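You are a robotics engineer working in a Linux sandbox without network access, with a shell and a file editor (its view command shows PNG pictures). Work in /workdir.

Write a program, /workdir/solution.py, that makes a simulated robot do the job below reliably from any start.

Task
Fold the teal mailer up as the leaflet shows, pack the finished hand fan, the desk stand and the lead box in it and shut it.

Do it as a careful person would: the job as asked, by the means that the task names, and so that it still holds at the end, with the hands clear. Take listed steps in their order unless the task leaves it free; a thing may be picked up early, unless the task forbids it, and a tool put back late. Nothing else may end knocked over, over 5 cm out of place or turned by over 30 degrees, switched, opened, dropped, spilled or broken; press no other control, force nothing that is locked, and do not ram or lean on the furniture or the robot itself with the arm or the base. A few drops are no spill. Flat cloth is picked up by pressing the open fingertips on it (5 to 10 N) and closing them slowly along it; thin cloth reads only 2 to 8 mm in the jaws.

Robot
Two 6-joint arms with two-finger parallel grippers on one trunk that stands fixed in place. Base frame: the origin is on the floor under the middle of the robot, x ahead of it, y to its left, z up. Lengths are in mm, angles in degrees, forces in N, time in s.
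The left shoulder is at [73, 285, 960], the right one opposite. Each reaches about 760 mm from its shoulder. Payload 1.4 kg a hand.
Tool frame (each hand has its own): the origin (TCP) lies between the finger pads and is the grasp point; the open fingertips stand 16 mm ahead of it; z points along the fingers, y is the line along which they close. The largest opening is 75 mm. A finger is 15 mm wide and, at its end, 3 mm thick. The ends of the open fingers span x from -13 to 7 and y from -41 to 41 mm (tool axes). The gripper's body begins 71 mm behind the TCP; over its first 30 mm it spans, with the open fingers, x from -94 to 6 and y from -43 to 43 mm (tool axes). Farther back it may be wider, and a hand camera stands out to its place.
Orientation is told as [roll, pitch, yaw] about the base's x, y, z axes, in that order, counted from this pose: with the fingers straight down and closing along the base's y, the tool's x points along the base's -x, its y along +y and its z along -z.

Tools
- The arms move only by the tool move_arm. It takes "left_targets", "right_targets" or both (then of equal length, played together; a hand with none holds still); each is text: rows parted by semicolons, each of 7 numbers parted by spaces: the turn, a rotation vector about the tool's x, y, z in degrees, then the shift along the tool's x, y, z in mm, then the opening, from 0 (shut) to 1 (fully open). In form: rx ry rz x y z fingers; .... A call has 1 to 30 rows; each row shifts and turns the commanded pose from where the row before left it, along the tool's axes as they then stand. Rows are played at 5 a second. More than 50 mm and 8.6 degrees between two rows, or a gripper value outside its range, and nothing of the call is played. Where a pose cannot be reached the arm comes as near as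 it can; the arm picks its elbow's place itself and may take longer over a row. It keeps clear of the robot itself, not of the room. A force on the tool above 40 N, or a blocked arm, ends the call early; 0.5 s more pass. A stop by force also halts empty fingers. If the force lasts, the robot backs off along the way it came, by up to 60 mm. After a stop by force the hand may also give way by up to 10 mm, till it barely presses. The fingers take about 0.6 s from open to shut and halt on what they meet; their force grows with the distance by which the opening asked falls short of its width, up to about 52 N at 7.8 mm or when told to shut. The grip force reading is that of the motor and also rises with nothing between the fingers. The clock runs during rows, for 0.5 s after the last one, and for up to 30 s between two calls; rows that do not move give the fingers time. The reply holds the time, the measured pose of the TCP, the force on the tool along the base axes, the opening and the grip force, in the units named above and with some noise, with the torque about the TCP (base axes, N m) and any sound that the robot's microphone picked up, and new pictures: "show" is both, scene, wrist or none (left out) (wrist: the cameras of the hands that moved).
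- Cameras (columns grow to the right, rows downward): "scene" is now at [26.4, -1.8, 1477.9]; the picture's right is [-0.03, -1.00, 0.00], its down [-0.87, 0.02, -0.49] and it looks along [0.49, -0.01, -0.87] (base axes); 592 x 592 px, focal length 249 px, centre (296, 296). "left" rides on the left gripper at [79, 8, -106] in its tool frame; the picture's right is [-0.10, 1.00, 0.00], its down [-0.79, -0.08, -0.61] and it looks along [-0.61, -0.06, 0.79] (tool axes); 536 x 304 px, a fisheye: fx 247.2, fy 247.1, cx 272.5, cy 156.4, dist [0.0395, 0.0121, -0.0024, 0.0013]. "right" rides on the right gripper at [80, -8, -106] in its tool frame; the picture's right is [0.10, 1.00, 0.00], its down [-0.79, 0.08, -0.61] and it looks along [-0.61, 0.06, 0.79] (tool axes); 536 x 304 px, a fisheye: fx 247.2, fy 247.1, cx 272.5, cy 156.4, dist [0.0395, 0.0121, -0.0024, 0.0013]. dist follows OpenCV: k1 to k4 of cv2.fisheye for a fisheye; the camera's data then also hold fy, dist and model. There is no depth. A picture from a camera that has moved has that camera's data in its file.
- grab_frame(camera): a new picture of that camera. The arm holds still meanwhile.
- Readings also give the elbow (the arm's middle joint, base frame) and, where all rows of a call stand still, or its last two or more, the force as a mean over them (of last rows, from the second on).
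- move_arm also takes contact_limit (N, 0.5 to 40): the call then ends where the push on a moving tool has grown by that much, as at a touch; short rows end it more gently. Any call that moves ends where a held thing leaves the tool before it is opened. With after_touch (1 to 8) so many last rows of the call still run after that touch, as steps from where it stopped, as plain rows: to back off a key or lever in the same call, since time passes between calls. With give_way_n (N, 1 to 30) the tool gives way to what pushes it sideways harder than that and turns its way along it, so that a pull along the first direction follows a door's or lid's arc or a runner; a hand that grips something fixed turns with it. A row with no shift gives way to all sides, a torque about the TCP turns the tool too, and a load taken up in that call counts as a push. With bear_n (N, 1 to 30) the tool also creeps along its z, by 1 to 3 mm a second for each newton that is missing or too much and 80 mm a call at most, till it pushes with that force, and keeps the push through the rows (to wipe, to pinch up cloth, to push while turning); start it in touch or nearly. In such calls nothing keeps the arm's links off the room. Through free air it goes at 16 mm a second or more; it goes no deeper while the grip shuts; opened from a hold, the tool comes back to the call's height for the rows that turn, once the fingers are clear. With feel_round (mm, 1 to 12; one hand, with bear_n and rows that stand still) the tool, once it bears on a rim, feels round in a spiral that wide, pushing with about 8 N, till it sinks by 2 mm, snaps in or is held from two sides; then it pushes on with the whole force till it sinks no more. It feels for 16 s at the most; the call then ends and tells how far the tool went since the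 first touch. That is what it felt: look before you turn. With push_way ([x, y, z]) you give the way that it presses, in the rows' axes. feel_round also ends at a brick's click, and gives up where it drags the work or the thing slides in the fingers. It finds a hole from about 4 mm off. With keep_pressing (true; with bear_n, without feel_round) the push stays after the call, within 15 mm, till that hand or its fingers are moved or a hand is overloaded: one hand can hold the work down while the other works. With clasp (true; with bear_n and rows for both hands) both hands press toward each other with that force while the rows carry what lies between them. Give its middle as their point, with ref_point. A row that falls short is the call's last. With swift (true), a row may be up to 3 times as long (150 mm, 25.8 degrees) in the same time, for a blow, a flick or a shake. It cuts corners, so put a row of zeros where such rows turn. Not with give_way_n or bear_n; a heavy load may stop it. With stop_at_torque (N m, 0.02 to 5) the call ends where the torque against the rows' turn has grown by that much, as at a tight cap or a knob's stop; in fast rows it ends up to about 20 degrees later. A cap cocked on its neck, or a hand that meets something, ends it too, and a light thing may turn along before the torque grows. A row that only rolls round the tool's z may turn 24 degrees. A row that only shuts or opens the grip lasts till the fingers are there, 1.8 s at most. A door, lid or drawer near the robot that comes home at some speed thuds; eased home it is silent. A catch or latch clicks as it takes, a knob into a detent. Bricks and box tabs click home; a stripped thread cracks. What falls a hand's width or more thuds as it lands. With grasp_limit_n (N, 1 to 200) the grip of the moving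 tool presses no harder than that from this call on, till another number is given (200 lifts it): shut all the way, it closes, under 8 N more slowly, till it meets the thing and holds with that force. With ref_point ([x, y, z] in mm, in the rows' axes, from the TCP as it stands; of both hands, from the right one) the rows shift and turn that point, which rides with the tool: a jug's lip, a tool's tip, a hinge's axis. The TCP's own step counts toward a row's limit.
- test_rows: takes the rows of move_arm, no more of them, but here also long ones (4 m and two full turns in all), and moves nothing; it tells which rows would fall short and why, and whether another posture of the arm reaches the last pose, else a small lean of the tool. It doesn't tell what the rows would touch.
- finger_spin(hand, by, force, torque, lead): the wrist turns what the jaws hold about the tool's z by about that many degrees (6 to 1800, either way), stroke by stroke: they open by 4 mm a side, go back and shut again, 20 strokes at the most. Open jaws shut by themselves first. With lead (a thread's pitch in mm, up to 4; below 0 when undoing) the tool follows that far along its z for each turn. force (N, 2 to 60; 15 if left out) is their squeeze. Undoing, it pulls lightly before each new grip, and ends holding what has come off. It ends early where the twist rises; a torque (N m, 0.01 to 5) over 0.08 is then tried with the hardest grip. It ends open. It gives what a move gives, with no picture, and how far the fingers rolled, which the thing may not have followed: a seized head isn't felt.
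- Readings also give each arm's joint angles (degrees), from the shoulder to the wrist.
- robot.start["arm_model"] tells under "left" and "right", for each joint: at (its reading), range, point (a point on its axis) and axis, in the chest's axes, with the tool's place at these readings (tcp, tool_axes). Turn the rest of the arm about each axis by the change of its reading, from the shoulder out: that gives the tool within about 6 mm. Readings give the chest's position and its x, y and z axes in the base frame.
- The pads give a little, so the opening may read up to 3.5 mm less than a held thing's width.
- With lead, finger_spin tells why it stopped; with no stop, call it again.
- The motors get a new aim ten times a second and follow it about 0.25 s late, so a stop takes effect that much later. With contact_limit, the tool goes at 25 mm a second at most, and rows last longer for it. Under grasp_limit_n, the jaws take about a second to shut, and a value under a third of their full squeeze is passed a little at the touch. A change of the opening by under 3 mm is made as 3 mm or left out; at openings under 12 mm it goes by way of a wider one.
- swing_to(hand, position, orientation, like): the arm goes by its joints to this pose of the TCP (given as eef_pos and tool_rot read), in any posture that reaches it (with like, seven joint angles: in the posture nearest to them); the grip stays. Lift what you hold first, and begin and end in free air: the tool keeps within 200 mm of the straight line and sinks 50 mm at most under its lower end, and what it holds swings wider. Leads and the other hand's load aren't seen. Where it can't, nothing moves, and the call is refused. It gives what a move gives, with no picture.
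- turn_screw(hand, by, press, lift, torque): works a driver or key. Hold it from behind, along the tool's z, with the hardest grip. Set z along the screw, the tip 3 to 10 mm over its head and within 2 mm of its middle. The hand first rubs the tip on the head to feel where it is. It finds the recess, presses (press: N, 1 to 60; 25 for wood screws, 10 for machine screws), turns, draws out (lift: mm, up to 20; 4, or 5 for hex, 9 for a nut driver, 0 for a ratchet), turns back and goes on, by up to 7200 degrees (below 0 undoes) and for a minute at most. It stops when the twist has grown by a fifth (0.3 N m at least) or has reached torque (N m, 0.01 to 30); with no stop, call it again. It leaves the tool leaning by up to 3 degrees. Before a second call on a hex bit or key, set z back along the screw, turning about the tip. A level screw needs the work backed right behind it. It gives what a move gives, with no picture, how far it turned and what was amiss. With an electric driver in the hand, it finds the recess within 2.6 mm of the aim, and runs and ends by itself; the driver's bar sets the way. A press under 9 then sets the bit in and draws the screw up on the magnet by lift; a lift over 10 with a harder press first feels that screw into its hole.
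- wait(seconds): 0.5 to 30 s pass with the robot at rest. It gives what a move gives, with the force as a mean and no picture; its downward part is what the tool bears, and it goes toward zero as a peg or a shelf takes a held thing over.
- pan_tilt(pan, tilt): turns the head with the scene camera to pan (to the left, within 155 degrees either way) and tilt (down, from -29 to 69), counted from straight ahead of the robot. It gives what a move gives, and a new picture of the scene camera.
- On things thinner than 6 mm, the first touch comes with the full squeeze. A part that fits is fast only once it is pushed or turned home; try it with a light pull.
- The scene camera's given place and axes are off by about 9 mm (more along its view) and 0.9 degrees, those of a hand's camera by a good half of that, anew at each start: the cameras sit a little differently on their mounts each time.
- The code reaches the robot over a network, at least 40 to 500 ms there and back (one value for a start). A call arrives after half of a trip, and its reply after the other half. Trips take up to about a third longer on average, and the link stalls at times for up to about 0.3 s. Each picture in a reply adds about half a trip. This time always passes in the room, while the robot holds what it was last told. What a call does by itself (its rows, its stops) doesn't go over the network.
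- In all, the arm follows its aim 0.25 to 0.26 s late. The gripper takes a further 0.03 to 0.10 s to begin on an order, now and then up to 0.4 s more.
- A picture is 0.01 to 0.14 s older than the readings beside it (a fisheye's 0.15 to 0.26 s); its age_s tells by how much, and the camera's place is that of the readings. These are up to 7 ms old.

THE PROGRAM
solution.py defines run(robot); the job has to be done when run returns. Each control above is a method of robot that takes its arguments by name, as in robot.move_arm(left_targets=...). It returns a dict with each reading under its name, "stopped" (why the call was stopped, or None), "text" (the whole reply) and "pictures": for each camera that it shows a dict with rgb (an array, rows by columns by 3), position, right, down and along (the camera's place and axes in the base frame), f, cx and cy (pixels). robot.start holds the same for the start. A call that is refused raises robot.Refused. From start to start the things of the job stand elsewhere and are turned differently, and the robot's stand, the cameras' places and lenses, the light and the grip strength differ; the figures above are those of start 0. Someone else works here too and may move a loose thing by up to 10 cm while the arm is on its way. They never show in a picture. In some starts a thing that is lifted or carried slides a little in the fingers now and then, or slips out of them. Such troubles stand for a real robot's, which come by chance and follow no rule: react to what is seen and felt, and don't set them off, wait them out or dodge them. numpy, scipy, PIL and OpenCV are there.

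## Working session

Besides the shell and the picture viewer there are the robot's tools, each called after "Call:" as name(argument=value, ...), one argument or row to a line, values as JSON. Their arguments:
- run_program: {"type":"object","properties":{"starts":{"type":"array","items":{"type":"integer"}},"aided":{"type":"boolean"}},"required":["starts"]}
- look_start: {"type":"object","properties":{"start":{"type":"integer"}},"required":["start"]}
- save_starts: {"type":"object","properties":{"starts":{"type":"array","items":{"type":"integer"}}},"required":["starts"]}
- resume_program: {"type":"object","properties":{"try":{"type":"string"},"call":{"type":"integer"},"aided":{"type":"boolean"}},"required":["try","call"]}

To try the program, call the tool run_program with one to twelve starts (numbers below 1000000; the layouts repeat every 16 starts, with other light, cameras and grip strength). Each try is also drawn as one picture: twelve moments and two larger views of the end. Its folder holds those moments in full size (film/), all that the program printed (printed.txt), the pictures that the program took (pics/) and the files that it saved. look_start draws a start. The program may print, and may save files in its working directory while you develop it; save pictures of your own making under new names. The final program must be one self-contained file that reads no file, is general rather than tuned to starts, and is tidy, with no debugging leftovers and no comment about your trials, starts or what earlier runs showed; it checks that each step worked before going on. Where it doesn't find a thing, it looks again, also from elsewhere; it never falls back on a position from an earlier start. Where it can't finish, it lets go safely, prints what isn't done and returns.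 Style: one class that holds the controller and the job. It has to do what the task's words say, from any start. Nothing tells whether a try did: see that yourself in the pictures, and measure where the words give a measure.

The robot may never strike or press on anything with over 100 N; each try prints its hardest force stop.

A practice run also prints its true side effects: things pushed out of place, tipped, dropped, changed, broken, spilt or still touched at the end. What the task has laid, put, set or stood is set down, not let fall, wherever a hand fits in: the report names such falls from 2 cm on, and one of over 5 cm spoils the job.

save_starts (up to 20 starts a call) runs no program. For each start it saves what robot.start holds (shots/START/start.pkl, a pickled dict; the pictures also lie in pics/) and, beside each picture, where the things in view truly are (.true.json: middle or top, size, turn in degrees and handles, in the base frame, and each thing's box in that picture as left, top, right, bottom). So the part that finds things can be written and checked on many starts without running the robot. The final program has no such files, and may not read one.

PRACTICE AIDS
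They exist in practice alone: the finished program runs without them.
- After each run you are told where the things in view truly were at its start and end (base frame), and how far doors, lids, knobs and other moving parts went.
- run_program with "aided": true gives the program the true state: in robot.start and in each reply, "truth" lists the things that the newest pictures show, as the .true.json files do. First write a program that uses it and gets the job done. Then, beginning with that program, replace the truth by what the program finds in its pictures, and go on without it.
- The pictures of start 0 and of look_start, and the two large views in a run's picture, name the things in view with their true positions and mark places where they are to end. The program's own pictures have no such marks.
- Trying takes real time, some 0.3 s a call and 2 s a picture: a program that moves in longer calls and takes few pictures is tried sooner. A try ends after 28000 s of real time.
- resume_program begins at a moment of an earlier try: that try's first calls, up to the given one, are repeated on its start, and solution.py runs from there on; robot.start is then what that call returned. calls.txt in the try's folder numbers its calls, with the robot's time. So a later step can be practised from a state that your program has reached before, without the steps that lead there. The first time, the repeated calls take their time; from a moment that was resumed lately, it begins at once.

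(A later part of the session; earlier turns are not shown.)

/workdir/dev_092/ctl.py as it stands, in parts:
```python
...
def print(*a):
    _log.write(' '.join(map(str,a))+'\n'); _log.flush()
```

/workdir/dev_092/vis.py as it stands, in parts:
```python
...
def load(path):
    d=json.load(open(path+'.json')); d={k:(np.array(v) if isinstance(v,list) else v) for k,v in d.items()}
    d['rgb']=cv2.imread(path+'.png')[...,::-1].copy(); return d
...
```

```bash
cd /workdir; cat dev/g1.py; cat dev/dbg.py; cat dev/e50.py
```

```text
class MailerJob:
    def __init__(self, robot):
        self.robot = robot
        self.reading = robot.start
        self.command = {hand: self.read_pose(hand) for hand in HANDS}
        self.goal = dict(self.command)
        self.opening = {hand: min(1.0, self.reading[hand + '_opening'] / 75) for hand in HANDS}
        self.heading = {hand: np.zeros(6) for hand in HANDS}
        self.push = {hand: np.zeros(3) for hand in HANDS}
        self.trim = {hand: np.zeros(6) for hand in HANDS}
        self.error = {hand: np.zeros(16) for hand in HANDS}
        self.origin, self.yaw, self.angles = vec(350, 0, TABLE), 0.0, {}
        self.places, self.awkward, self.cramped, self.table_colour = {}, set(), set(), {}
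        self.head = self.other_teal = self.free = self.work = self.far = self.first = None
        self.held = self.grip = self.carried = self.seat = None
        self.clicks, self.tabs_home = 0, {}

    # ------------------------------------------------------------------ the arms

    def call(self, control, **arguments):
        reply = getattr(self.robot, control)(**arguments)
        if 'left_eef_pos' in reply:
            self.reading = reply
        self.clicks += reply['text'].count('click')
        return reply

    def read_pose(self, hand):
        angles = Rotation.from_euler('xyz', self.reading[hand + '_tool_rot'], degrees=True)
        return vec(*self.reading[hand + '_eef_pos']), angles.as_matrix() @ DOWN

    def read_joints(self, hand):
        q = inverse(hand, *self.read_pose(hand))
        return np.delete(vec(*self.reading[hand + '_joint angles']), 2) if q is None else q

    @staticmethod
    def weight_torque(hand, q):
        """The torque that a kilogram at the hand's middle puts on each joint."""
        _, R, J = forward(hand, q)
        return -9.81 * (J[2] + np.cross(J[3:].T, R @ vec(-0.04, 0, -0.11))[:, 2])

    def trail(self, hand, q):
        """By how much friction holds each joint back from its command."""
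        return (FRICTION[0] + FRICTION[1] * np.abs(self.weight_torque(hand, q))) * self.heading[hand]

    def misreading(self, hand, q, error, lag):
        """By how much the joints truly stand off their readings."""
        return error[:6] + SAG * self.weight_torque(hand, q) - PLAY * lag

    def true_pose(self, hand, q, error, lag):
        """Where the TCP is at these readings; the error holds the joints' offsets and the shoulder's."""
        p, R, _ = forward(hand, q + self.misreading(hand, q, error, lag))
        tilt = turn(Y, error[9])
        return CHEST + tilt @ (p - CHEST) + error[6:9], tilt @ R

    def pose(self, hand):
        q = self.read_joints(hand)
        return self.true_pose(hand, q, self.error[hand], self.trail(hand, q))

    def joints_for(self, hand, p, R):
        """The readings at which the TCP truly has this pose."""
        error, tilt = self.error[hand], turn(Y, -self.error[hand][9])
        q = inverse(hand, *within_reach(hand, CHEST + tilt @ (p - error[6:9] - CHEST), tilt @ R))
        return q - self.misreading(hand, q, error, self.trail(hand, q))

    def swing(self, hand, p, R):
        """Go to a pose through free air, which also makes the commanded pose known."""
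        self.heading[hand] = np.sign(self.joints_for(hand, p, R) - self.read_joints(hand))
        q = self.joints_for(hand, p, R)
        self.command[hand] = forward(hand, q + self.trail(hand, q))[:2]
        angles = Rotation.from_matrix(self.command[hand][1] @ DOWN).as_euler('xyz', degrees=True)
        self.call('swing_to', hand=hand, position=self.command[hand][0].tolist(), orientation=angles.tolist(),
                  like=np.insert(q, 2, 0).tolist())
        self.goal[hand], self.push[hand], self.trim[hand] = (p, R), np.zeros(3), np.zeros(6)

    def move(self, left=None, right=None, step=25.0, insist=True, **options):
        """Take one hand or both through waypoints (place, axes, opening, force on the work).

        What a waypoint leaves out stays as it is.  Each joint is led by what friction and the
        force will hold it back.  Where a touch on the table stops a hand on its course, it goes on once.
        """
        ways = {}
        for hand, way in (('left', left), ('right', right)):
            if way is not None:
                ways[hand] = [(*self.goal[hand], self.opening[hand], self.push[hand])]
                for point in way:
                    point = (*point, None, None, None, None)[:4]
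                    ways[hand].append(tuple(old if new is None else new for old, new in zip(ways[hand][-1], point)))
        rows, heads_for = {hand: [] for hand in ways}, []
        for i in range(1, max(map(len, ways.values()))):
            legs = {hand: (way[min(i, len(way)) - 1], way[min(i, len(way) - 1)]) for hand, way in ways.items()}
            lengths = [apart(a, b) + (2.5 * np.linalg.norm(b[3] - a[3]), 0) for a, b in legs.values()]
            count = max(1, math.ceil(np.max(np.divide(lengths, (step, 6.5))) - 1e-6))
            heads_for += [i] * count
            for hand, (a, b) in legs.items():
                rows[hand] += [(*between(a, b, t), b[2], a[3] + t * (b[3] - a[3]))
                               for t in np.linspace(0, 1, count + 1)[1:]]
        for hand, way in ways.items():
            if apart(way[0], way[-1])[0] > 45:
                self.trim[hand] = np.zeros(6)
            if not way[1][3].any():
                self.goal[hand] = self.pose(hand)
        done = 0
        while done < len(heads_for):
            aims = {hand: [self.aim(hand, *row) for row in rows[hand][done:done + 24]] for hand in ways}
            reply, played = self.play(aims, **options)
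            done += played
            if reply['stopped'] and (self.carried or 'left the tool' not in reply['stopped']):
                break
        if (insist and 'at 40 N' in (reply['stopped'] or '')
                and all(apart(self.pose(hand), rows[hand][done - 1])[0] < 30 for hand in ways)):
            rest = {hand: way[min(heads_for[done - 1], len(way) - 1):] for hand, way in ways.items()}
            return self.move(**rest, step=step, insist=False, **options)
        return reply

    def aim(self, hand, p, R, opening, push):
        """The pose to command so that the hand comes to (p, R) and pushes with this force."""
        change = self.joints_for(hand, p, R) - self.joints_for(hand, *self.goal[hand])
        self.heading[hand] = np.clip(self.heading[hand] + change / 0.15, -1, 1)
        q = self.joints_for(hand, p, R)
        arm = forward(hand, q)[2].T @ np.vstack([np.eye(3), np.cross(R[:, 2] * 0.016, np.eye(3)).T])
        self.goal[hand], self.opening[hand], self.push[hand] = (p, R), opening, push
        q = q + self.trail(hand, q) + arm @ push / STIFFNESS + self.trim[hand]
        p, R, _ = forward(hand, np.clip(q, JOINT_RANGE[:, 0] + 1, JOINT_RANGE[:, 1] - 1))
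        return p - X * min(0, off_trunk(p, R)), R, opening

    def play(self, aims, **options):
        """Send commanded poses as rows, dividing those that are too long; also tells how many were played."""
        paths, numbers = {hand: [self.command[hand]] for hand in aims}, []
        for number, poses in enumerate(zip(*aims.values()), 1):
            legs = [(path, path[-1], pose) for path, pose in zip(paths.values(), poses)]
            parts = math.ceil(max(1, *((apart(a, b) / (48, 8.4)).max() for _, a, b in legs)))
            numbers += [number] * parts
            for path, a, b in legs:
                path += [(*between(a, b, (k + 1) / parts), b[2]) for k in range(parts)]
        for first in range(0, len(numbers), 30):
            last = min(first + 30, len(numbers))
            reply = self.call('move_arm', **{hand + '_targets': as_rows(path[first:last + 1])
                                             for hand, path in paths.items()},
                              **options)
            short = re.findall(r'(left|right) hand out of reach.*?\(row (\d+):.*?short by ([\d.]+) mm and ([\d.]+)',
                               reply['text'])
            ended = re.findall(r'stopped in row (\d+)', reply['text']) or [row for _, row, _, _ in short]
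            last = min([last] + [first + max(int(row), 1) for row in ended])
            for hand, path in paths.items():
                self.command[hand] = path[last][:2]
            for hand, _, *missing in short:
                row = apart(paths[hand][last - 1], paths[hand][last]) * (1, 3)
                share = vec(*missing) * (1, 3) @ row / (row @ row + 1e-6)
                self.command[hand] = between(paths[hand][last], paths[hand][last - 1], min(share, 1))
                self.goal[hand] = self.pose(hand)
            if reply['stopped']:
                self.resume(aims)
            if reply['stopped'] or short:
                break
        return reply, numbers[last - 1]

    def resume(self, moved):
        """After a stop, the robot commands the measured poses; a hand that holds the work presses again."""
        self.command = {hand: self.read_pose(hand) for hand in HANDS}
        for hand in HANDS:
            if hand in moved:
                self.goal[hand] = self.pose(hand)
                self.push[hand], self.trim[hand], self.heading[hand] = np.zeros(3), np.zeros(6), np.zeros(6)
            elif self.push[hand].any():
                push = self.push[hand]
                self.play({hand: [self.aim(hand, *self.goal[hand], self.opening[hand], push * t)
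                                  for t in (0.3, 0.7, 1)]})

    def settle(self, *hands, within=1.5, tries=3, most=2.0):
        """Take out what is left of the joints' lag; a wrist joint is led by so many degrees at the most."""
        for _ in range(tries):
            late = [hand for hand in hands if apart(self.pose(hand), self.goal[hand])[0] > within]
            if not late:
                return
            for hand in late:
                lag = self.joints_for(hand, *self.goal[hand]) - self.read_joints(hand)
                far = np.abs(lag) > vec(0.08, 0.08, 0.1, 0.2, 0.2, 0.4)
                onward = far & (lag * self.heading[hand] > 0.9 * np.abs(lag))
                limit = vec(2, 2, 2, most, most, most)
                self.trim[hand] = np.clip(self.trim[hand] + np.where(onward, lag, 0), -limit, limit)
                self.heading[hand] = np.where(far, np.sign(lag), self.heading[hand])
            self.move(**{hand: [()] for hand in late})

    # ------------------------------------------------------------------ frames

    def axes(self):
        return turn(Z, self.yaw)

    def to_base(self, point):
        return self.origin + np.asarray(point, float) @ self.axes().T

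    def to_box(self, point):
        return (point - self.origin) @ self.axes()

    def at(self, point, R, opening=None, push=(0, 0, 0), spot=(0, 0, 16)):
        """The waypoint that puts a spot of the tool at a point of the box frame."""
        R = self.axes() @ R
        return self.to_base(point) - R @ vec(*spot), R, opening, self.axes() @ vec(*push)

    def where(self, hand, spot=(0, 0, 16)):
        p, R = self.pose(hand)
        return self.to_box(p + R @ vec(*spot))

    # ------------------------------------------------------------------ the cameras

    def shot(self, camera, reply=None):
        """A picture, with the camera's calibrated place and axes added to it."""
        if camera != 'scene':
            self.call('wait', seconds=0.5)                   # a hand's picture is older than its readings
        reply = reply or self.call('grab_frame', camera=camera)
        picture = dict(reply['pictures'][camera], name=camera)
        picture['teal'], picture['bright'], picture['blue'] = colours(picture)
        place, axes = vec(*picture['position']), camera_axes(picture)
        if camera == 'scene':
            picture['view'] = self.head or (place, axes)
        else:
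            (p, R), q = self.read_pose(camera), self.read_joints(camera)
            told = None if self.push[camera].any() else inverse(camera, *self.command[camera])
            picture['lag'] = self.trail(camera, q) if told is None else np.clip(told - q, -2.4, 2.4)
            picture['joints'], picture['mount'] = q, (R.T @ (place - p), R.T @ axes)
            picture['view'] = self.hand_view(picture, self.error[camera])
        if camera in self.table_colour:
            self.classify(picture)
        return picture

    def hand_view(self, picture, error):
        p, R = self.true_pose(picture['name'], picture['joints'], error, picture['lag'])
        return p + R @ (picture['mount'][0] + error[10:13]), R @ from_rotvec(error[13:]) @ picture['mount'][1]

    def find_blank(self, picture):
        """Place the flat blank by laying its shape over the teal on the table."""
        teal = self.ground_map(picture, (picture['teal'] > 0.12) & (picture['blue'] < 0.09))
        score, self.origin, self.yaw = best_match(teal, folded({}), range(-70, 71, 2))
        return score > 0.7

    def fit_blank(self, picture):
        """The camera's place and axes in the box frame, from the flat blank's outline.

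        Also gives the weight matrix of that estimate; None where too little of the outline shows.
        """
        points, ways = along_polygon(np.c_[BLANK, np.full(len(BLANK), CARD)], 6)
        outward = np.cross(Z, ways)
        place, axes = self.to_box(picture['view'][0]), self.axes().T @ picture['view'][1]
        spread = vec(20, 20, 20, 5, 5, 5) if picture['name'] != 'scene' else vec(15, 15, 15, 2, 2, 2)

        def pixels(x, p):
            return project(picture, place + x[:3], from_rotvec(x[3:]) @ axes, p)

        x = np.zeros(6)
        for reach in (30, 25, 20, 12, 8, 5, 4, 3) if picture['name'] != 'scene' else (8, 5, 3, 3):
            uv = pixels(x, points)
            normal = (pixels(x, points + ways) - uv)[:, ::-1] * vec(1, -1)
            normal /= np.linalg.norm(normal, axis=1)[:, None]
            normal *= np.sign(np.sum(normal * (pixels(x, points + outward) - uv), 1))[:, None]
            s = np.arange(-reach - 3, reach + 3.1, 0.5)
            line = uv[:, None] + s[None, :, None] * normal[:, None]
            teal, bright = sample(picture['teal'], line), sample(picture['bright'], line)
            border = (teal[:, :-12] > 0.13) & (teal[:, 12:] < 0.04) & (bright[:, 12:] > 0.9 * bright[:, :-12])
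            drop = np.nan_to_num(np.where(border, teal[:, 4:-8] - teal[:, 8:-4], 0))
            drop *= np.exp(-0.5 * (s[6:-6] / reach) ** 2)
            good = drop.max(1) > 0.03
            if good.sum() < 40:
                return None
            first = drop.argmax(1)[good]
            across = np.take_along_axis(teal[good], first[:, None] + np.arange(13), 1)
            share = np.clip((across - across[:, -1:]) / (across[:, :1] - across[:, -1:]), 0, 1).sum(1)
            found = uv[good] + (s[first] + 0.5 * share - 0.25)[:, None] * normal[good]
            prior = (reach / 3 / spread) ** 2
            for _ in range(4):
                miss = np.array([np.sum((pixels(x + 0.01 * d, points[good]) - found) * normal[good], 1)
< truncated lines 271-288 >
...e(window, 3) + np.percentile(window, 65)) / 2
            _, labels = cv2.connectedComponents(dark.astype(np.uint8))
            finger = np.bincount(labels[-1][labels[-1] > 0], minlength=1).argmax()
            rows, columns = np.nonzero((labels == finger) & dark)
            if not len(rows) or rows.min() == 0:
                return None
            tips.append(vec(columns[rows < rows.min() + 6].mean() + 0.5 + u - 130, rows.min() + v - 100) / 4)
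        return np.array(tips)

    def solve_calibration(self, sights, tips):
        """Fit both arms' misreadings, their cameras' mounts and the blank's place to the sights."""
        spread = vec(0.7, 0.4, 0.4, 3, 1.6, 1.8, 1.6, 1.6, 1.6, 0.35, 4, 4.5, 5, 0.5, 0.4, 0.4)
        usual = vec(0, 0.16, 0.06, 0.96, 0, 0, -0.7, 0, -1.4, -1, 0, 0, 0, 0, 0, 0)
        scatter, weights = vec(0.05, 0.07, 0.06, 0.35, 0.22, 0.25), []
        for picture, fit in sights:
            loose = np.diag(vec(7, 7, 8, 0.7, 0.7, 0.7) ** 2)
            if picture['name'] != 'scene':
                tcp, _, J = forward(picture['name'], picture['joints'])
                lever = np.cross(J[3:].T, (picture['view'][0] - tcp) / 1000).T
                J = np.vstack([self.axes().T @ (J[:3] + lever) * 17.45, self.axes().T @ J[3:]]) * scatter
                loose = J @ J.T + np.diag(vec(0.4, 0.4, 0.4, 0.05, 0.05, 0.05) ** 2)
            weights.append(np.linalg.cholesky(np.linalg.inv(np.linalg.inv(fit[2]) + loose)).T)

        def misses(x):
            errors = {'left': x[:16], 'right': x[16:32]}
            origin, axes = vec(x[32], x[33], TABLE), turn(Z, x[34])
            out = []
            for (picture, fit), weight in zip(sights, weights):
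                hand = picture['name']
                place, view = picture['view'] if hand == 'scene' else self.hand_view(picture, errors[hand])
                out.append(weight @ np.r_[(place - origin) @ axes - fit[0], to_rotvec(axes.T @ view @ fit[1].T)])
            for hand, error in errors.items():
                home = forward(hand, inverse(hand, vec(350, 320 * SIDE[hand], 850), DOWN))[2][:3] * 17.45
                out.append((error - usual + np.r_[np.zeros(6), home @ error[:6], np.zeros(7)]) / spread)
                if tips[hand] is not None:
                    picture = next(p for p, _ in sights if p['name'] == hand)
                    place, view = picture['mount'][0] + error[10:13], from_rotvec(error[13:]) @ picture['mount'][1]
                    pixels = project(picture, place, view, np.array([[7, -39, 16], [7, 39, 16]]))
                    out.append((pixels - tips[hand]).ravel() / 0.5)
            return np.concatenate(out)

        x = np.r_[self.error['left'], self.error['right'], self.origin[:2], self.yaw]
        for stage in range(4):
            miss = misses(x)
            slope = np.array([misses(x + 0.01 * d) - miss for d in np.eye(len(x))]) / 0.01
            trust = 1 / (1 + (miss / 4) ** 2) if stage else 1
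            x = x - np.linalg.solve((slope * trust) @ slope.T, slope @ (trust * miss))
        self.error = {'left': x[:16], 'right': x[16:32]}
        self.origin, self.yaw = vec(x[32], x[33], TABLE), x[34]

    @staticmethod
    def round_blank(picture, fit):
        """The colours of the table just outside the flat blank."""
        points, ways = along_polygon(np.c_[BLANK, np.zeros(len(BLANK))], 10)
        pixels = project(picture, *fit[:2], points + 22 * np.cross(Z, ways))
        found = np.nan_to_num([sample(layer.astype(float), pixels) for layer in np.moveaxis(picture['rgb'], -1, 0)]).T
        return found[(found[:, 0] > 1.05 * found[:, 2]) & (found[:, 0] > 70)]

    def park(self, *hands):
        self.move(**{hand: [(vec(240, 430 * SIDE[hand], 960), DOWN, 1.0, np.zeros(3))] for hand in hands}, step=45)

    def view_poses(self, hand, count=8):
        """Poses, as unlike each other as can be, from which a hand's camera sees most of the flat blank."""
        picture, mirror, poses = self.shot(hand), vec(1, SIDE[hand], 1), []
        outline = self.to_base(along_polygon(np.c_[BLANK, np.zeros(len(BLANK))], 12)[0])
        for x, y, *lean in itertools.product((350, 440, 530), (40, 220), (0, 30, 60), (-15, 10, 35), (-30, 20, 70)):
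            R = leaning(*lean) * mirror * mirror[:, None]
            p = vec(x, y, TABLE + 125) * mirror
            pixels = project(picture, p + R @ picture['mount'][0], R @ picture['mount'][1], outline)
            if (slack(hand, p, R) > 12 and ((p + HAND_CORNERS @ R.T).min(0) > (215, -999, TABLE + 80)).all()
                    and ((pixels > 10) & (pixels < (526, 294))).all(1).mean() > 0.5):
                poses.append((inverse(hand, p, R) * (2, 2, 1.5, 1, 1, 0.6), p, R))
        chosen = poses[len(poses) // 2:][:1]
        while len(chosen) < min(count, len(poses)):
            chosen.append(max(poses, key=lambda pose: min(np.linalg.norm(pose[0] - other[0]) for other in chosen)))
        return [pose[1:] for pose in sorted(chosen, key=lambda pose: pose[0][5])]

    def sight_blank(self):
        """A scene picture that shows the flat blank, and the camera's place as it follows from the blank's outline."""
        self.head = None
        for pan, tilt in ((0, 58), (0, 66), (20, 55), (-20, 55)):
            picture = self.shot('scene', self.call('pan_tilt', pan=pan, tilt=tilt))
            fit = self.find_blank(picture) and self.fit_blank(picture)
            if fit:
                return picture, fit
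        raise RuntimeError('the mailer was not found')

    def calibrate(self):
        """Use the flat blank as the target that calibrates the arms and all three cameras.

        Tells whether it has lain still meanwhile.
        """
        sights, tips = [self.sight_blank()], {}
        for hand in HANDS:
            pictures = []
            for p, R in self.view_poses(hand):
                self.travel(hand, (p, R, 1.0), (p, R), step=45)
                pictures.append(self.shot(hand))
            self.rise(hand)
            self.park(hand)
            tips[hand] = self.find_fingertips(pictures)
            fits = [(picture, fit) for picture in pictures for fit in [self.fit_blank(picture)] if fit]
            if len(fits) < 2:
                return False
            sights += fits
        self.solve_calibration(sights, tips)
        self.head = self.to_base(sights[0][1][0]), self.axes() @ sights[0][1][1]
        self.goal = {hand: self.pose(hand) for hand in HANDS}
        for camera in ('scene', *HANDS):
            found = [self.round_blank(*sight) for sight in sights if sight[0]['name'] == camera]
            self.table_colour[camera] = np.median(np.vstack(found), 0)
        self.debug('calibrated', ''.join(p['name'][0] for p, _ in sights), self.origin, self.yaw)
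        again = self.fit_blank(self.shot('scene'))
        self.debug('again', again and apart(again, sights[0][1]))
        return bool(again) and apart(again, sights[0][1])[0] < 14
import pickle, time, base64
np.set_printoptions(precision=1, suppress=True, linewidth=200)
_log=open('log.txt','w')
def print(*a):
    _log.write(' '.join(map(str,a))+'\n'); _log.flush()
ACTIVE=0
class Dev(MailerJob):
    ncall=0; tough=1
    def __init__(s,robot,state=None):
        s.truth={}; s.rec=[]; s.snaps={}
        super().__init__(robot); s.note(robot.start)
        if state:
            s.__dict__.update(pickle.loads(base64.b64decode(state)))
    def note(s,r):
        for t in (r.get('truth') or []) if r.get('pictures') else []: s.truth[t['name'].replace('teal mailer ','').replace('finished ','')]=dict(t,t=r.get('t'),n=s.ncall+1)
    def snap(s):
        s.snaps[s.ncall]=pickle.dumps({k:v for k,v in s.__dict__.items() if k not in('robot','reading','rec','snaps')})
    def call(s,control,**a):
        r=super().call(control,**a); s.note(r); s.ncall+=1
        extra=[l for l in r['text'].split('\n') if not l.startswith(('t:','left_','right_','chest','head','left joints','right joints','stops so far'))]
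        if r.get('stopped') or (extra and control!='grab_frame'): print('  #',s.ncall,re.sub(r'the commanded pose is now the measured one|.the readings are from after the stop.|approached as far as the arm can: |the force on the tool passed its limit','',' '.join(extra) or r.get('stopped'))[:150])
        s.rec.append(dict(n=s.ncall,control=control,args=a,cmd=dict(s.command),goal=dict(s.goal),push=dict(s.push),heading=dict(s.heading),r={k:v for k,v in r.items() if k!='pictures'},pics={k:{a:b for a,b in v.items() if a!='rgb'} for k,v in r.get('pictures',{}).items()},box=(s.origin,s.yaw)))
        if (r.get('stopped') and 'force' in r['stopped'] or 'out of reach' in r['text']) and not getattr(s,'tough',0): raise RuntimeError('stop')
        return r
    def play(s,aims,**o):
        r=super().play(aims,**o); s.rec[-1]['cmd']=dict(s.command); return r
    def mark(s,tag):
        s.snap(); print('== MARK',tag,'call',s.ncall,'t',s.reading['t'])
        want={'back wall':{'back wall':72},'fold_walls':{'back wall':70,'front wall':70},'first side':{f'{s.first} inner wall':75,f'{s.first} outer wall':80},
              'fold_sides':{'right inner wall':75,'left inner wall':75,'right outer wall':80,'left outer wall':80},'flap':{'tuck flap':45},'wings':{'left lid wing':40,'right lid wing':40},
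              'wings in':{'left lid wing':75,'right lid wing':75,'lid':18}}.get(tag,{})
        for k,v in want.items():
            if s.truth and s.truth[k]['n']>s.ncall-4 and s.truth[k]['now']<v and getattr(s,'strict',1): print(f'BAD {tag}: {k} {s.truth[k]["now"]}')
    def save(s):
        pickle.dump(dict(rec=s.rec,snaps=s.snaps),open('rec.pkl','wb'))
    def ang(s,tag=''):
        t=s.reading['t']; m=s.truth.get('teal mailer')
        if not m: return
        short=lambda n:''.join(w[0] for w in n.split())
        print(f'[{s.ncall}]',tag,'| box',*(int(v) for v in m['centre']),int(m['yaw']+90),m['tilt'],' '.join(f"{short(n)}={v['now']:.0f}" for n,v in sorted(s.truth.items()) if 'now' in v and v['t']==t and abs(v['now'])>=1))
    def rep(s,h,spot=(0,0,16)):
        p,R=s.pose(h); g,G=s.goal[h]
        return f"{h[0]} {s.where(h,spot)} e={s.axes().T@(p+R@vec(*spot)-g-G@vec(*spot))} r={np.linalg.norm(to_rotvec(R@G.T)):.1f} F={s.axes().T@vec(*s.reading[h+'_wrist_force'])} o={s.reading[h+'_opening']}"
    def note_step(s,tag,hand,spot=(0,0,16),cam=None):
        if ACTIVE or tag=='end':
            s.call('grab_frame',camera='scene'); n=s.ncall
            if cam or getattr(s,'wrist',0): s.call('grab_frame',camera=hand)
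        s.snap()
        if not s.truth or not (ACTIVE or tag=='end'): return print(f"[{s.ncall}] {tag}:",s.rep(hand,vec(*spot)*vec(1,SIDE[hand],1)))
        m=s.truth['teal mailer']; short=lambda n:''.join(w[0] for w in n.split()).replace('llw','lwing').replace('rlw','rwing')
        t=s.reading['t']
        print(f"[{s.ncall} {t:.0f}s] {tag}:",s.rep(hand,vec(*spot)*vec(1,SIDE[hand],1)),'| box',*(int(v) for v in m['centre']),int(m['yaw']+90),m['tilt'],' '.join(f"{short(k)}={v['now']:.0f}" for k,v in sorted(s.truth.items()) if 'now' in v and v.get('n',0)>=n and abs(v['now'])>=2),s.tabs())
    def tabs(s):
        out=''
        for h in HANDS:
            try: a=np.cumsum([s.truth[f'{h} {n}']['now'] for n in ('outer wall','wall top','inner wall')])
            except KeyError: continue
            if a[2]>240: out+=f" tab{h[0]}={113.3+vec(65,6.7,67)@np.cos(np.radians(a)):.1f},{1.5+vec(65,6.7,67)@np.sin(np.radians(a)):.1f}"
        return out
    def debug(s,*a): print(*a)
    def traced(s,e):
        import traceback; print('EXC' if type(e)!=RuntimeError else 'at',repr(e),[f'{f.name}:{f.lineno}' for f in traceback.extract_tb(e.__traceback__)])
    def truebox(s):
        m=s.truth['teal mailer']; s.origin=vec(*m['centre'][:2],TABLE)+getattr(s,'dO',0); s.yaw=m['yaw']+90+getattr(s,'dY',0)
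    def located(s,shown,belied,doubts):
        m=s.truth.get('teal mailer')
        if not m: return print('  locate',s.origin[:2],round(s.yaw,1),round(shown,2),round(belied,2),{k:round(s.angles[k]) for k in doubts})
        yaw=m['yaw']+90; o=vec(*m['centre'][:2],TABLE)+turn(Z,yaw)@vec(-64*(1-cosd(m['tilt'])),0,0)
        def tr(k): return m['tilt'] if k=='floor' else s.truth.get({'front':'front wall','back':'back wall','flap':'tuck flap'}.get(k,k.replace('_wing',' lid wing').replace('_',' ')),{}).get('now',0)
        print(f'  locate[{s.ncall}] d=',(s.origin-o-getattr(s,'dO',0))[:2],round(s.yaw-yaw-getattr(s,'dY',0),1),'q',round(shown,2),round(belied,2),' '.join(f"{k}={tr(k):.0f}{s.angles[k]-tr(k):+.0f}" for k in doubts),*(() if ACTIVE else ('| box',*(int(v) for v in m['centre']),int(yaw),m['tilt'],' '.join(f"{''.join(w[0] for w in k.split()).replace('llw','lwing').replace('rlw','rwing')}={v['now']:.0f}" for k,v in sorted(s.truth.items()) if 'now' in v and v.get('n',0)>=s.ncall-2 and abs(v['now'])>=2),s.tabs())))
    def spotted(s,name,pic,x,shown,belied):
        t=s.truth.get(name)
        if not t: return print('  spot',name,pic['name'],x,round(shown,2),round(belied,2))
        per=360 if name==FAN else 180
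        print(f'  spot[{s.ncall}]',name,pic['name'],x,'d=',x[:2]-t['centre'][:2]-getattr(s,'dO',vec(0,0))[:2],round((x[2]-t['yaw']+per/2)%per-per/2,1),'q',round(shown,2),round(belied,2))
    def seated(s,name,x,shown,belied,solids,pose):
        t=s.truth.get(name); v=np.vstack(solids(x)); v0=np.vstack(solids(x*0))
        ax=pose[1]@(turn(Y,x[2])@s.seat[1]).T; c=pose[0]-ax@(s.seat[0]+(x[0],0,x[1]))+ax@vec(0,0,{FAN:22,STAND:13,LEAD_BOX:11}[name])
        print(f'  seat[{s.ncall}]',name,x,'q',round(shown,2),round(belied,2),*(('d=',(c-vec(*t['centre'])-getattr(s,'dO',0))@ax,'tilt',t['tilt']) if t else ()))
    def survey(s):
        if s.truth: s.tie()
        super().survey()
    def items(s):
        if not s.truth: return
        m=s.truth['teal mailer']; A=turn(Z,m['yaw']+90)
        print('   items',{n[-4:]:(*((vec(*s.truth[n]['centre'])-vec(*m['centre'][:2],740))@A).round().astype(int).tolist(),int(s.truth[n]['yaw']-m['yaw']-90),s.truth[n]['tilt']) for n in SHAPES if n in s.truth})
    def two(s,tag,cam=None):
        s.note_step(tag,'left',(0,37.5*s.opening['left']+1,16),cam); print('       ',s.rep('right',(0,-37.5*s.opening['right']-1,16)))
    def tie(s):
        m=s.truth['teal mailer']; s.dO=s.origin-vec(*m['centre'][:2],TABLE); s.dY=s.yaw-m['yaw']-90; print('tie',s.dO,s.dY)
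def run(robot):
    s=Dev(robot,globals().get('STATE') if robot.start['t']>1 else None)
    try: exp(s)
    except Exception:
        import traceback,sys; e=sys.exc_info(); print('EXC',repr(e[1]),[f'{f.name}:{f.lineno}' for f in traceback.extract_tb(e[2])])
    s.mark('end'); s.save()
def exp(s):
    h=s.first
    if s.reading['t']<330:
        s.hold_floor(OTHER[h]); s.pinch_wing(h,21)
    else:
        s.angles.update({'back':86,'lid':4,h+'_wing':0}); s.locate(back=15,lid=15)
    s.overbend_back_wall(h)
    s.mark('back wall'); s.raise_front_wall(OTHER[h]); s.shift_box(*s.work[:2]-(10,0)); s.note_step('end','left')
```

```bash
cd /workdir; cat > dev/tr.py <<'EOF'
import pickle,sys,numpy as np
run,a,b=sys.argv[1],int(sys.argv[2]),int(sys.argv[3])
d=pickle.load(open(f'/workdir/runs/{run}/rec.pkl','rb'))
for x in d['rec']:
    if not a<=x['n']<=b: continue
    r=x['r']; T={t['name'].replace('teal mailer ','').replace('finished ',''):t for t in (r.get('truth') or [])}
    m=T.get('teal mailer')
    s=f"{x['n']} {x['control'][:5]} t={r.get('t')} pics={list(x['pics'])}"
    if m: s+=f" box {m['centre'][0]:.0f} {m['centre'][1]:.0f} {m['yaw']+90:.0f} tilt {m['tilt']}"
    for k in ('lid','tuck flap','back wall','front wall','left lid wing','right lid wing'):
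        if k in T: s+=f" {k[:2]+k[-2:]}={T[k]['now']:.0f}"
    if 'left_wrist_force' in r: s+=f" Fl={np.round(r['left_wrist_force']).astype(int).tolist()} Fr={np.round(r['right_wrist_force']).astype(int).tolist()}"
    print(s)
EOF
python3 dev/tr.py 093_start39 387 416; echo; python3 dev/tr.py 093_start44 404 432; echo; python3 dev/tr.py 093_start43 378 406
```

```text
387 grab_ t=None pics=['scene'] box 410 -30 3 tilt 0 liid=33 tuap=66 frll=90 leng=86
388 move_ t=750.7 pics=[] box 410 -30 3 tilt 0 liid=33 tuap=66 frll=90 leng=86 Fl=[0, 1, 1] Fr=[2, -1, 0]
389 grab_ t=None pics=['scene'] box 410 -30 3 tilt 0 liid=33 tuap=66 frll=90 leng=86
390 wait t=752.3 pics=[] box 410 -30 3 tilt 0 liid=33 tuap=66 frll=90 leng=86 Fl=[-1, 1, 0] Fr=[2, 0, 1]
391 grab_ t=None pics=['left'] box 410 -30 3 tilt 0 liid=33 tuap=66 frll=90 leng=86 ring=86
392 move_ t=758.3 pics=[] box 410 -30 3 tilt 0 liid=33 tuap=66 frll=90 leng=86 ring=86 Fl=[-4, 4, -2] Fr=[0, -1, 1]
393 move_ t=761.3 pics=[] box 383 -27 1 tilt 0 liid=49 tuap=66 frll=90 leng=88 ring=88 Fl=[0, 1, 2] Fr=[-3, 0, 0]
394 move_ t=763.8 pics=[] box 416 -27 3 tilt 0 liid=70 tuap=66 frll=90 leng=89 ring=89 Fl=[-6, 0, 3] Fr=[0, -1, 1]
395 move_ t=764.7 pics=[] box 421 -23 0 tilt 0 liid=78 tuap=66 frll=90 leng=89 ring=89 Fl=[0, -2, 1] Fr=[1, 0, 2]
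396 move_ t=765.6 pics=[] box 421 -23 0 tilt 0 liid=71 tuap=66 frll=90 leng=89 ring=89 Fl=[-6, 1, 2] Fr=[2, -2, 1]
397 move_ t=766.6 pics=[] box 424 -22 -1 tilt 0 liid=67 tuap=66 frll=90 leng=88 ring=88 Fl=[-9, 1, 3] Fr=[2, 0, 0]
398 move_ t=767.7 pics=[] box 424 -22 -1 tilt 0 liid=70 tuap=66 frll=90 leng=89 ring=89 Fl=[-10, 3, 3] Fr=[3, 0, 0]
399 move_ t=768.8 pics=[] box 424 -22 -1 tilt 0 liid=76 tuap=66 frll=90 leng=89 ring=89 Fl=[-3, -2, 3] Fr=[3, -1, 0]
400 move_ t=769.7 pics=[] box 425 -22 -1 tilt 0 liid=76 tuap=66 frll=90 leng=89 ring=89 Fl=[-4, -2, 3] Fr=[2, -1, 0]
401 move_ t=770.7 pics=[] box 430 -20 -3 tilt 0 liid=76 tuap=66 frll=90 leng=89 ring=89 Fl=[-12, 4, 3] Fr=[3, -2, 1]
402 move_ t=771.7 pics=[] box 431 -20 -3 tilt 0 liid=76 tuap=66 frll=90 leng=89 ring=89 Fl=[-11, 3, 3] Fr=[4, 0, 0]
403 move_ t=772.8 pics=[] box 432 -19 -3 tilt 0 liid=82 tuap=66 frll=90 leng=89 ring=89 Fl=[-6, -3, 3] Fr=[4, -1, 2]
404 move_ t=773.7 pics=[] box 435 -19 -5 tilt 0 liid=82 tuap=66 frll=90 leng=89 ring=89 Fl=[-7, -1, 2] Fr=[5, -1, 0]
405 move_ t=774.8 pics=[] box 436 -19 -5 tilt 0 liid=85 tuap=62 frll=90 leng=89 ring=89 Fl=[-6, -1, 3] Fr=[5, 0, 1]
406 move_ t=775.7 pics=[] box 439 -19 -5 tilt 0 liid=86 tuap=57 frll=90 leng=89 ring=89 Fl=[-10, -1, 6] Fr=[6, 0, -1]
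407 move_ t=776.6 pics=[] box 440 -19 -5 tilt 0 liid=86 tuap=56 frll=90 leng=89 ring=89 Fl=[-13, 4, 6] Fr=[5, -1, -1]
408 move_ t=777.6 pics=[] box 440 -19 -5 tilt 0 liid=86 tuap=56 frll=91 leng=89 ring=89 Fl=[-11, 3, 5] Fr=[5, 0, 0]
409 move_ t=778.9 pics=[] box 442 -19 -6 tilt 0 liid=87 tuap=52 frll=91 leng=89 ring=89 Fl=[-11, 0, 11] Fr=[7, -2, 2]
410 move_ t=779.8 pics=[] box 447 -19 -7 tilt 0 liid=87 tuap=52 frll=91 leng=89 ring=89 Fl=[-13, 0, 11] Fr=[8, -1, 0]
411 move_ t=780.8 pics=[] box 448 -19 -7 tilt 0 liid=87 tuap=50 frll=91 leng=89 ring=89 Fl=[-15, 4, 14] Fr=[6, -2, 0]
412 move_ t=781.8 pics=[] box 448 -19 -7 tilt 0 liid=87 tuap=48 frll=91 leng=89 ring=89 Fl=[-15, 1, 16] Fr=[6, 0, -1]
413 move_ t=786.0 pics=[] box 437 -19 -9 tilt 0 liid=66 tuap=54 frll=91 leng=88 ring=88 Fl=[-3, 2, -1] Fr=[1, 0, 1]
414 move_ t=789.4 pics=[] box 429 -18 -10 tilt 0 liid=64 tuap=54 frll=91 leng=88 ring=88 Fl=[2, -2, 1] Fr=[2, -1, 0]
415 move_ t=791.3 pics=[] box 429 -18 -10 tilt 0 liid=64 tuap=54 frll=91 leng=88 ring=88 Fl=[0, 0, 1] Fr=[2, 0, -1]
416 grab_ t=None pics=['scene'] box 429 -18 -10 tilt 0 liid=64 tuap=54 frll=91 leng=88 ring=88

404 grab_ t=None pics=['scene'] box 414 -30 6 tilt 0 liid=32 tuap=65 frll=90 leng=86
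405 move_ t=708.3 pics=[] box 414 -30 6 tilt 0 liid=32 tuap=65 frll=90 leng=86 Fl=[0, 0, 1] Fr=[2, 1, 0]
406 grab_ t=None pics=['scene'] box 414 -30 6 tilt 0 liid=32 tuap=65 frll=90 leng=86
407 wait t=709.6 pics=[] box 414 -30 6 tilt 0 liid=32 tuap=65 frll=90 leng=86 Fl=[0, 0, 2] Fr=[2, 0, 0]
408 grab_ t=None pics=['left'] box 414 -30 6 tilt 0 liid=32 tuap=65 frll=90 leng=86 ring=86
409 move_ t=715.1 pics=[] box 414 -30 6 tilt 0 liid=32 tuap=65 frll=90 leng=86 ring=86 Fl=[-3, 3, -2] Fr=[-1, 0, 1]
410 move_ t=718.0 pics=[] box 413 -29 6 tilt 0 liid=40 tuap=65 frll=90 leng=88 ring=88 Fl=[0, -1, 2] Fr=[0, 0, -1]
411 move_ t=720.5 pics=[] box 414 -29 6 tilt 0 liid=51 tuap=94 frll=90 leng=88 ring=88 Fl=[-4, -1, 7] Fr=[6, -1, 0]
412 move_ t=721.5 pics=[] box 414 -29 6 tilt 0 liid=54 tuap=99 frll=90 leng=88 ring=88 Fl=[-1, -3, 4] Fr=[7, -1, -1]
413 move_ t=722.3 pics=[] box 418 -27 5 tilt 0 liid=57 tuap=103 frll=90 leng=88 ring=88 Fl=[0, -3, 4] Fr=[6, 1, -1]
414 move_ t=723.1 pics=[] box 418 -26 4 tilt 0 liid=58 tuap=111 frll=90 leng=88 ring=88 Fl=[-9, 3, 3] Fr=[6, 1, 0]
415 move_ t=723.9 pics=[] box 419 -26 4 tilt 0 liid=57 tuap=114 frll=90 leng=88 ring=88 Fl=[-8, 2, 2] Fr=[6, -1, 1]
416 move_ t=725.0 pics=[] box 420 -26 4 tilt 0 liid=61 tuap=114 frll=90 leng=88 ring=88 Fl=[-3, -2, 4] Fr=[6, 0, -1]
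417 move_ t=725.8 pics=[] box 420 -26 4 tilt 0 liid=62 tuap=114 frll=90 leng=88 ring=88 Fl=[-3, -2, 3] Fr=[7, 0, -2]
418 move_ t=726.6 pics=[] box 420 -26 4 tilt 0 liid=63 tuap=114 frll=90 leng=88 ring=88 Fl=[-7, 3, 3] Fr=[7, 1, -2]
419 move_ t=727.4 pics=[] box 421 -27 4 tilt 0 liid=62 tuap=114 frll=90 leng=88 ring=88 Fl=[-8, 3, 2] Fr=[6, 0, -2]
420 move_ t=728.4 pics=[] box 421 -27 4 tilt 0 liid=65 tuap=115 frll=90 leng=88 ring=88 Fl=[-4, -1, 3] Fr=[7, 0, -1]
421 move_ t=729.4 pics=[] box 421 -27 4 tilt 0 liid=67 tuap=118 frll=90 leng=88 ring=88 Fl=[-3, -1, 2] Fr=[6, 0, -1]
422 move_ t=730.4 pics=[] box 422 -27 5 tilt 0 liid=66 tuap=124 frll=90 leng=88 ring=88 Fl=[-2, -1, 1] Fr=[7, 0, 0]
423 move_ t=731.2 pics=[] box 422 -27 4 tilt 0 liid=66 tuap=124 frll=90 leng=88 ring=88 Fl=[-2, -1, 3] Fr=[6, 1, -1]
424 move_ t=732.0 pics=[] box 422 -27 4 tilt 0 liid=66 tuap=124 frll=90 leng=88 ring=88 Fl=[-3, 2, 2] Fr=[5, 0, -1]
425 move_ t=732.9 pics=[] box 422 -27 4 tilt 0 liid=66 tuap=123 frll=90 leng=88 ring=88 Fl=[-3, 1, 5] Fr=[6, 2, -1]
426 move_ t=734.9 pics=[] box 415 -28 3 tilt 0 liid=66 tuap=74 frll=90 leng=88 ring=88 Fl=[0, 2, 2] Fr=[-5, -1, 2]
427 move_ t=736.5 pics=[] box 411 -27 3 tilt 0 liid=86 tuap=60 frll=91 leng=89 ring=89 Fl=[2, 0, 11] Fr=[-5, -1, 1]
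428 wait t=742.1 pics=[] box 411 -27 3 tilt 0 liid=86 tuap=60 frll=91 leng=89 ring=89 Fl=[2, -1, 10] Fr=[-5, -1, 1]
429 move_ t=744.2 pics=[] box 410 -28 3 tilt 0 liid=64 tuap=60 frll=91 leng=88 ring=88 Fl=[0, -1, -1] Fr=[-4, -1, 1]
430 move_ t=747.6 pics=[] box 410 -28 3 tilt 0 liid=64 tuap=60 frll=91 leng=88 ring=88 Fl=[2, -1, 0] Fr=[5, 0, 0]
431 move_ t=749.5 pics=[] box 410 -28 3 tilt 0 liid=64 tuap=60 frll=91 leng=88 ring=88 Fl=[0, 0, 0] Fr=[4, -1, 0]
432 grab_ t=None pics=['scene'] box 410 -28 3 tilt 0 liid=64 tuap=60 frll=91 leng=88 ring=88

378 grab_ t=None pics=['scene'] box 414 -21 4 tilt 0 liid=32 tuap=65 frll=90 leng=86 ring=86
379 move_ t=815.3 pics=[] box 414 -21 4 tilt 0 liid=32 tuap=65 frll=90 leng=86 ring=86 Fl=[0, 0, 2] Fr=[3, -1, 2]
380 grab_ t=None pics=['scene'] box 414 -21 4 tilt 0 liid=32 tuap=65 frll=90 leng=86 ring=86
381 wait t=817.4 pics=[] box 414 -21 4 tilt 0 liid=32 tuap=65 frll=90 leng=86 ring=86 Fl=[0, 1, 1] Fr=[3, 0, 1]
382 grab_ t=None pics=['left'] box 414 -21 4 tilt 0 liid=32 tuap=65 frll=90 leng=86 ring=86
383 move_ t=823.7 pics=[] box 414 -21 4 tilt 0 liid=32 tuap=65 frll=90 leng=86 ring=86 Fl=[-3, 2, -2] Fr=[-5, -1, 0]
384 move_ t=826.8 pics=[] box 414 -21 4 tilt 0 liid=41 tuap=66 frll=90 leng=88 ring=88 Fl=[-1, 0, 2] Fr=[4, 0, -1]
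385 move_ t=829.6 pics=[] box 414 -21 4 tilt 0 liid=52 tuap=112 frll=90 leng=88 ring=88 Fl=[-8, 2, 5] Fr=[7, 0, -1]
386 move_ t=830.9 pics=[] box 415 -21 4 tilt 0 liid=55 tuap=116 frll=90 leng=88 ring=88 Fl=[-2, -3, 4] Fr=[6, 0, -1]
387 move_ t=832.0 pics=[] box 417 -20 4 tilt 0 liid=56 tuap=117 frll=90 leng=88 ring=88 Fl=[-1, -3, 5] Fr=[6, 1, 0]
388 move_ t=833.4 pics=[] box 419 -19 3 tilt 0 liid=55 tuap=117 frll=90 leng=88 ring=88 Fl=[-5, 0, 1] Fr=[6, 1, 0]
389 move_ t=834.4 pics=[] box 421 -18 2 tilt 0 liid=53 tuap=118 frll=90 leng=88 ring=88 Fl=[-3, -1, 2] Fr=[7, 1, 0]
390 move_ t=836.0 pics=[] box 422 -18 1 tilt 0 liid=53 tuap=122 frll=90 leng=88 ring=88 Fl=[0, -2, 3] Fr=[5, -1, -1]
391 move_ t=837.2 pics=[] box 422 -18 1 tilt 0 liid=53 tuap=125 frll=90 leng=88 ring=88 Fl=[-3, 0, 6] Fr=[6, 0, -2]
392 move_ t=838.3 pics=[] box 422 -18 1 tilt 0 liid=53 tuap=125 frll=90 leng=88 ring=88 Fl=[-5, 5, 2] Fr=[6, 0, -1]
393 move_ t=839.4 pics=[] box 422 -18 1 tilt 0 liid=53 tuap=125 frll=90 leng=88 ring=88 Fl=[-4, 4, 2] Fr=[5, 1, -1]
394 move_ t=841.0 pics=[] box 422 -18 1 tilt 0 liid=57 tuap=125 frll=90 leng=88 ring=88 Fl=[-1, -1, 4] Fr=[5, 1, -1]
395 move_ t=842.1 pics=[] box 422 -18 1 tilt 0 liid=57 tuap=125 frll=90 leng=88 ring=88 Fl=[0, 1, 4] Fr=[6, 0, -1]
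396 move_ t=843.3 pics=[] box 422 -18 2 tilt 0 liid=58 tuap=125 frll=90 leng=88 ring=88 Fl=[-1, 2, 7] Fr=[6, 1, -2]
397 move_ t=844.4 pics=[] box 422 -18 2 tilt 0 liid=58 tuap=125 frll=90 leng=88 ring=88 Fl=[-2, 4, 4] Fr=[6, 0, 0]
398 move_ t=846.0 pics=[] box 421 -19 2 tilt 0 liid=63 tuap=125 frll=90 leng=88 ring=88 Fl=[1, 1, 1] Fr=[5, -1, -1]
399 move_ t=847.3 pics=[] box 421 -20 2 tilt 0 liid=69 tuap=125 frll=90 leng=89 ring=89 Fl=[0, -1, 4] Fr=[4, 0, -1]
400 move_ t=850.0 pics=[] box 421 -21 3 tilt 0 liid=64 tuap=104 frll=90 leng=88 ring=88 Fl=[-1, 2, 6] Fr=[-4, 0, 1]
401 move_ t=851.9 pics=[] box 420 -21 3 tilt 0 liid=91 tuap=89 frll=89 leng=89 ring=89 Fl=[2, 0, 12] Fr=[-2, -1, 1]
402 wait t=857.9 pics=[] box 420 -21 3 tilt 0 liid=91 tuap=89 frll=89 leng=89 ring=89 Fl=[0, 0, 13] Fr=[-3, 0, 1]
403 move_ t=860.2 pics=[] box 419 -21 3 tilt 0 liid=91 tuap=89 frll=89 leng=89 ring=89 Fl=[0, 0, -2] Fr=[-3, -1, 1]
404 move_ t=864.1 pics=[] box 419 -21 3 tilt 0 liid=91 tuap=89 frll=89 leng=89 ring=89 Fl=[3, 0, 0] Fr=[4, -1, 0]
405 move_ t=866.2 pics=[] box 419 -21 3 tilt 0 liid=91 tuap=89 frll=89 leng=89 ring=89 Fl=[0, -1, 1] Fr=[4, -1, 0]
406 grab_ t=None pics=['scene'] box 419 -21 3 tilt 0 liid=91 tuap=89 frll=89 leng=89 ring=89
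```

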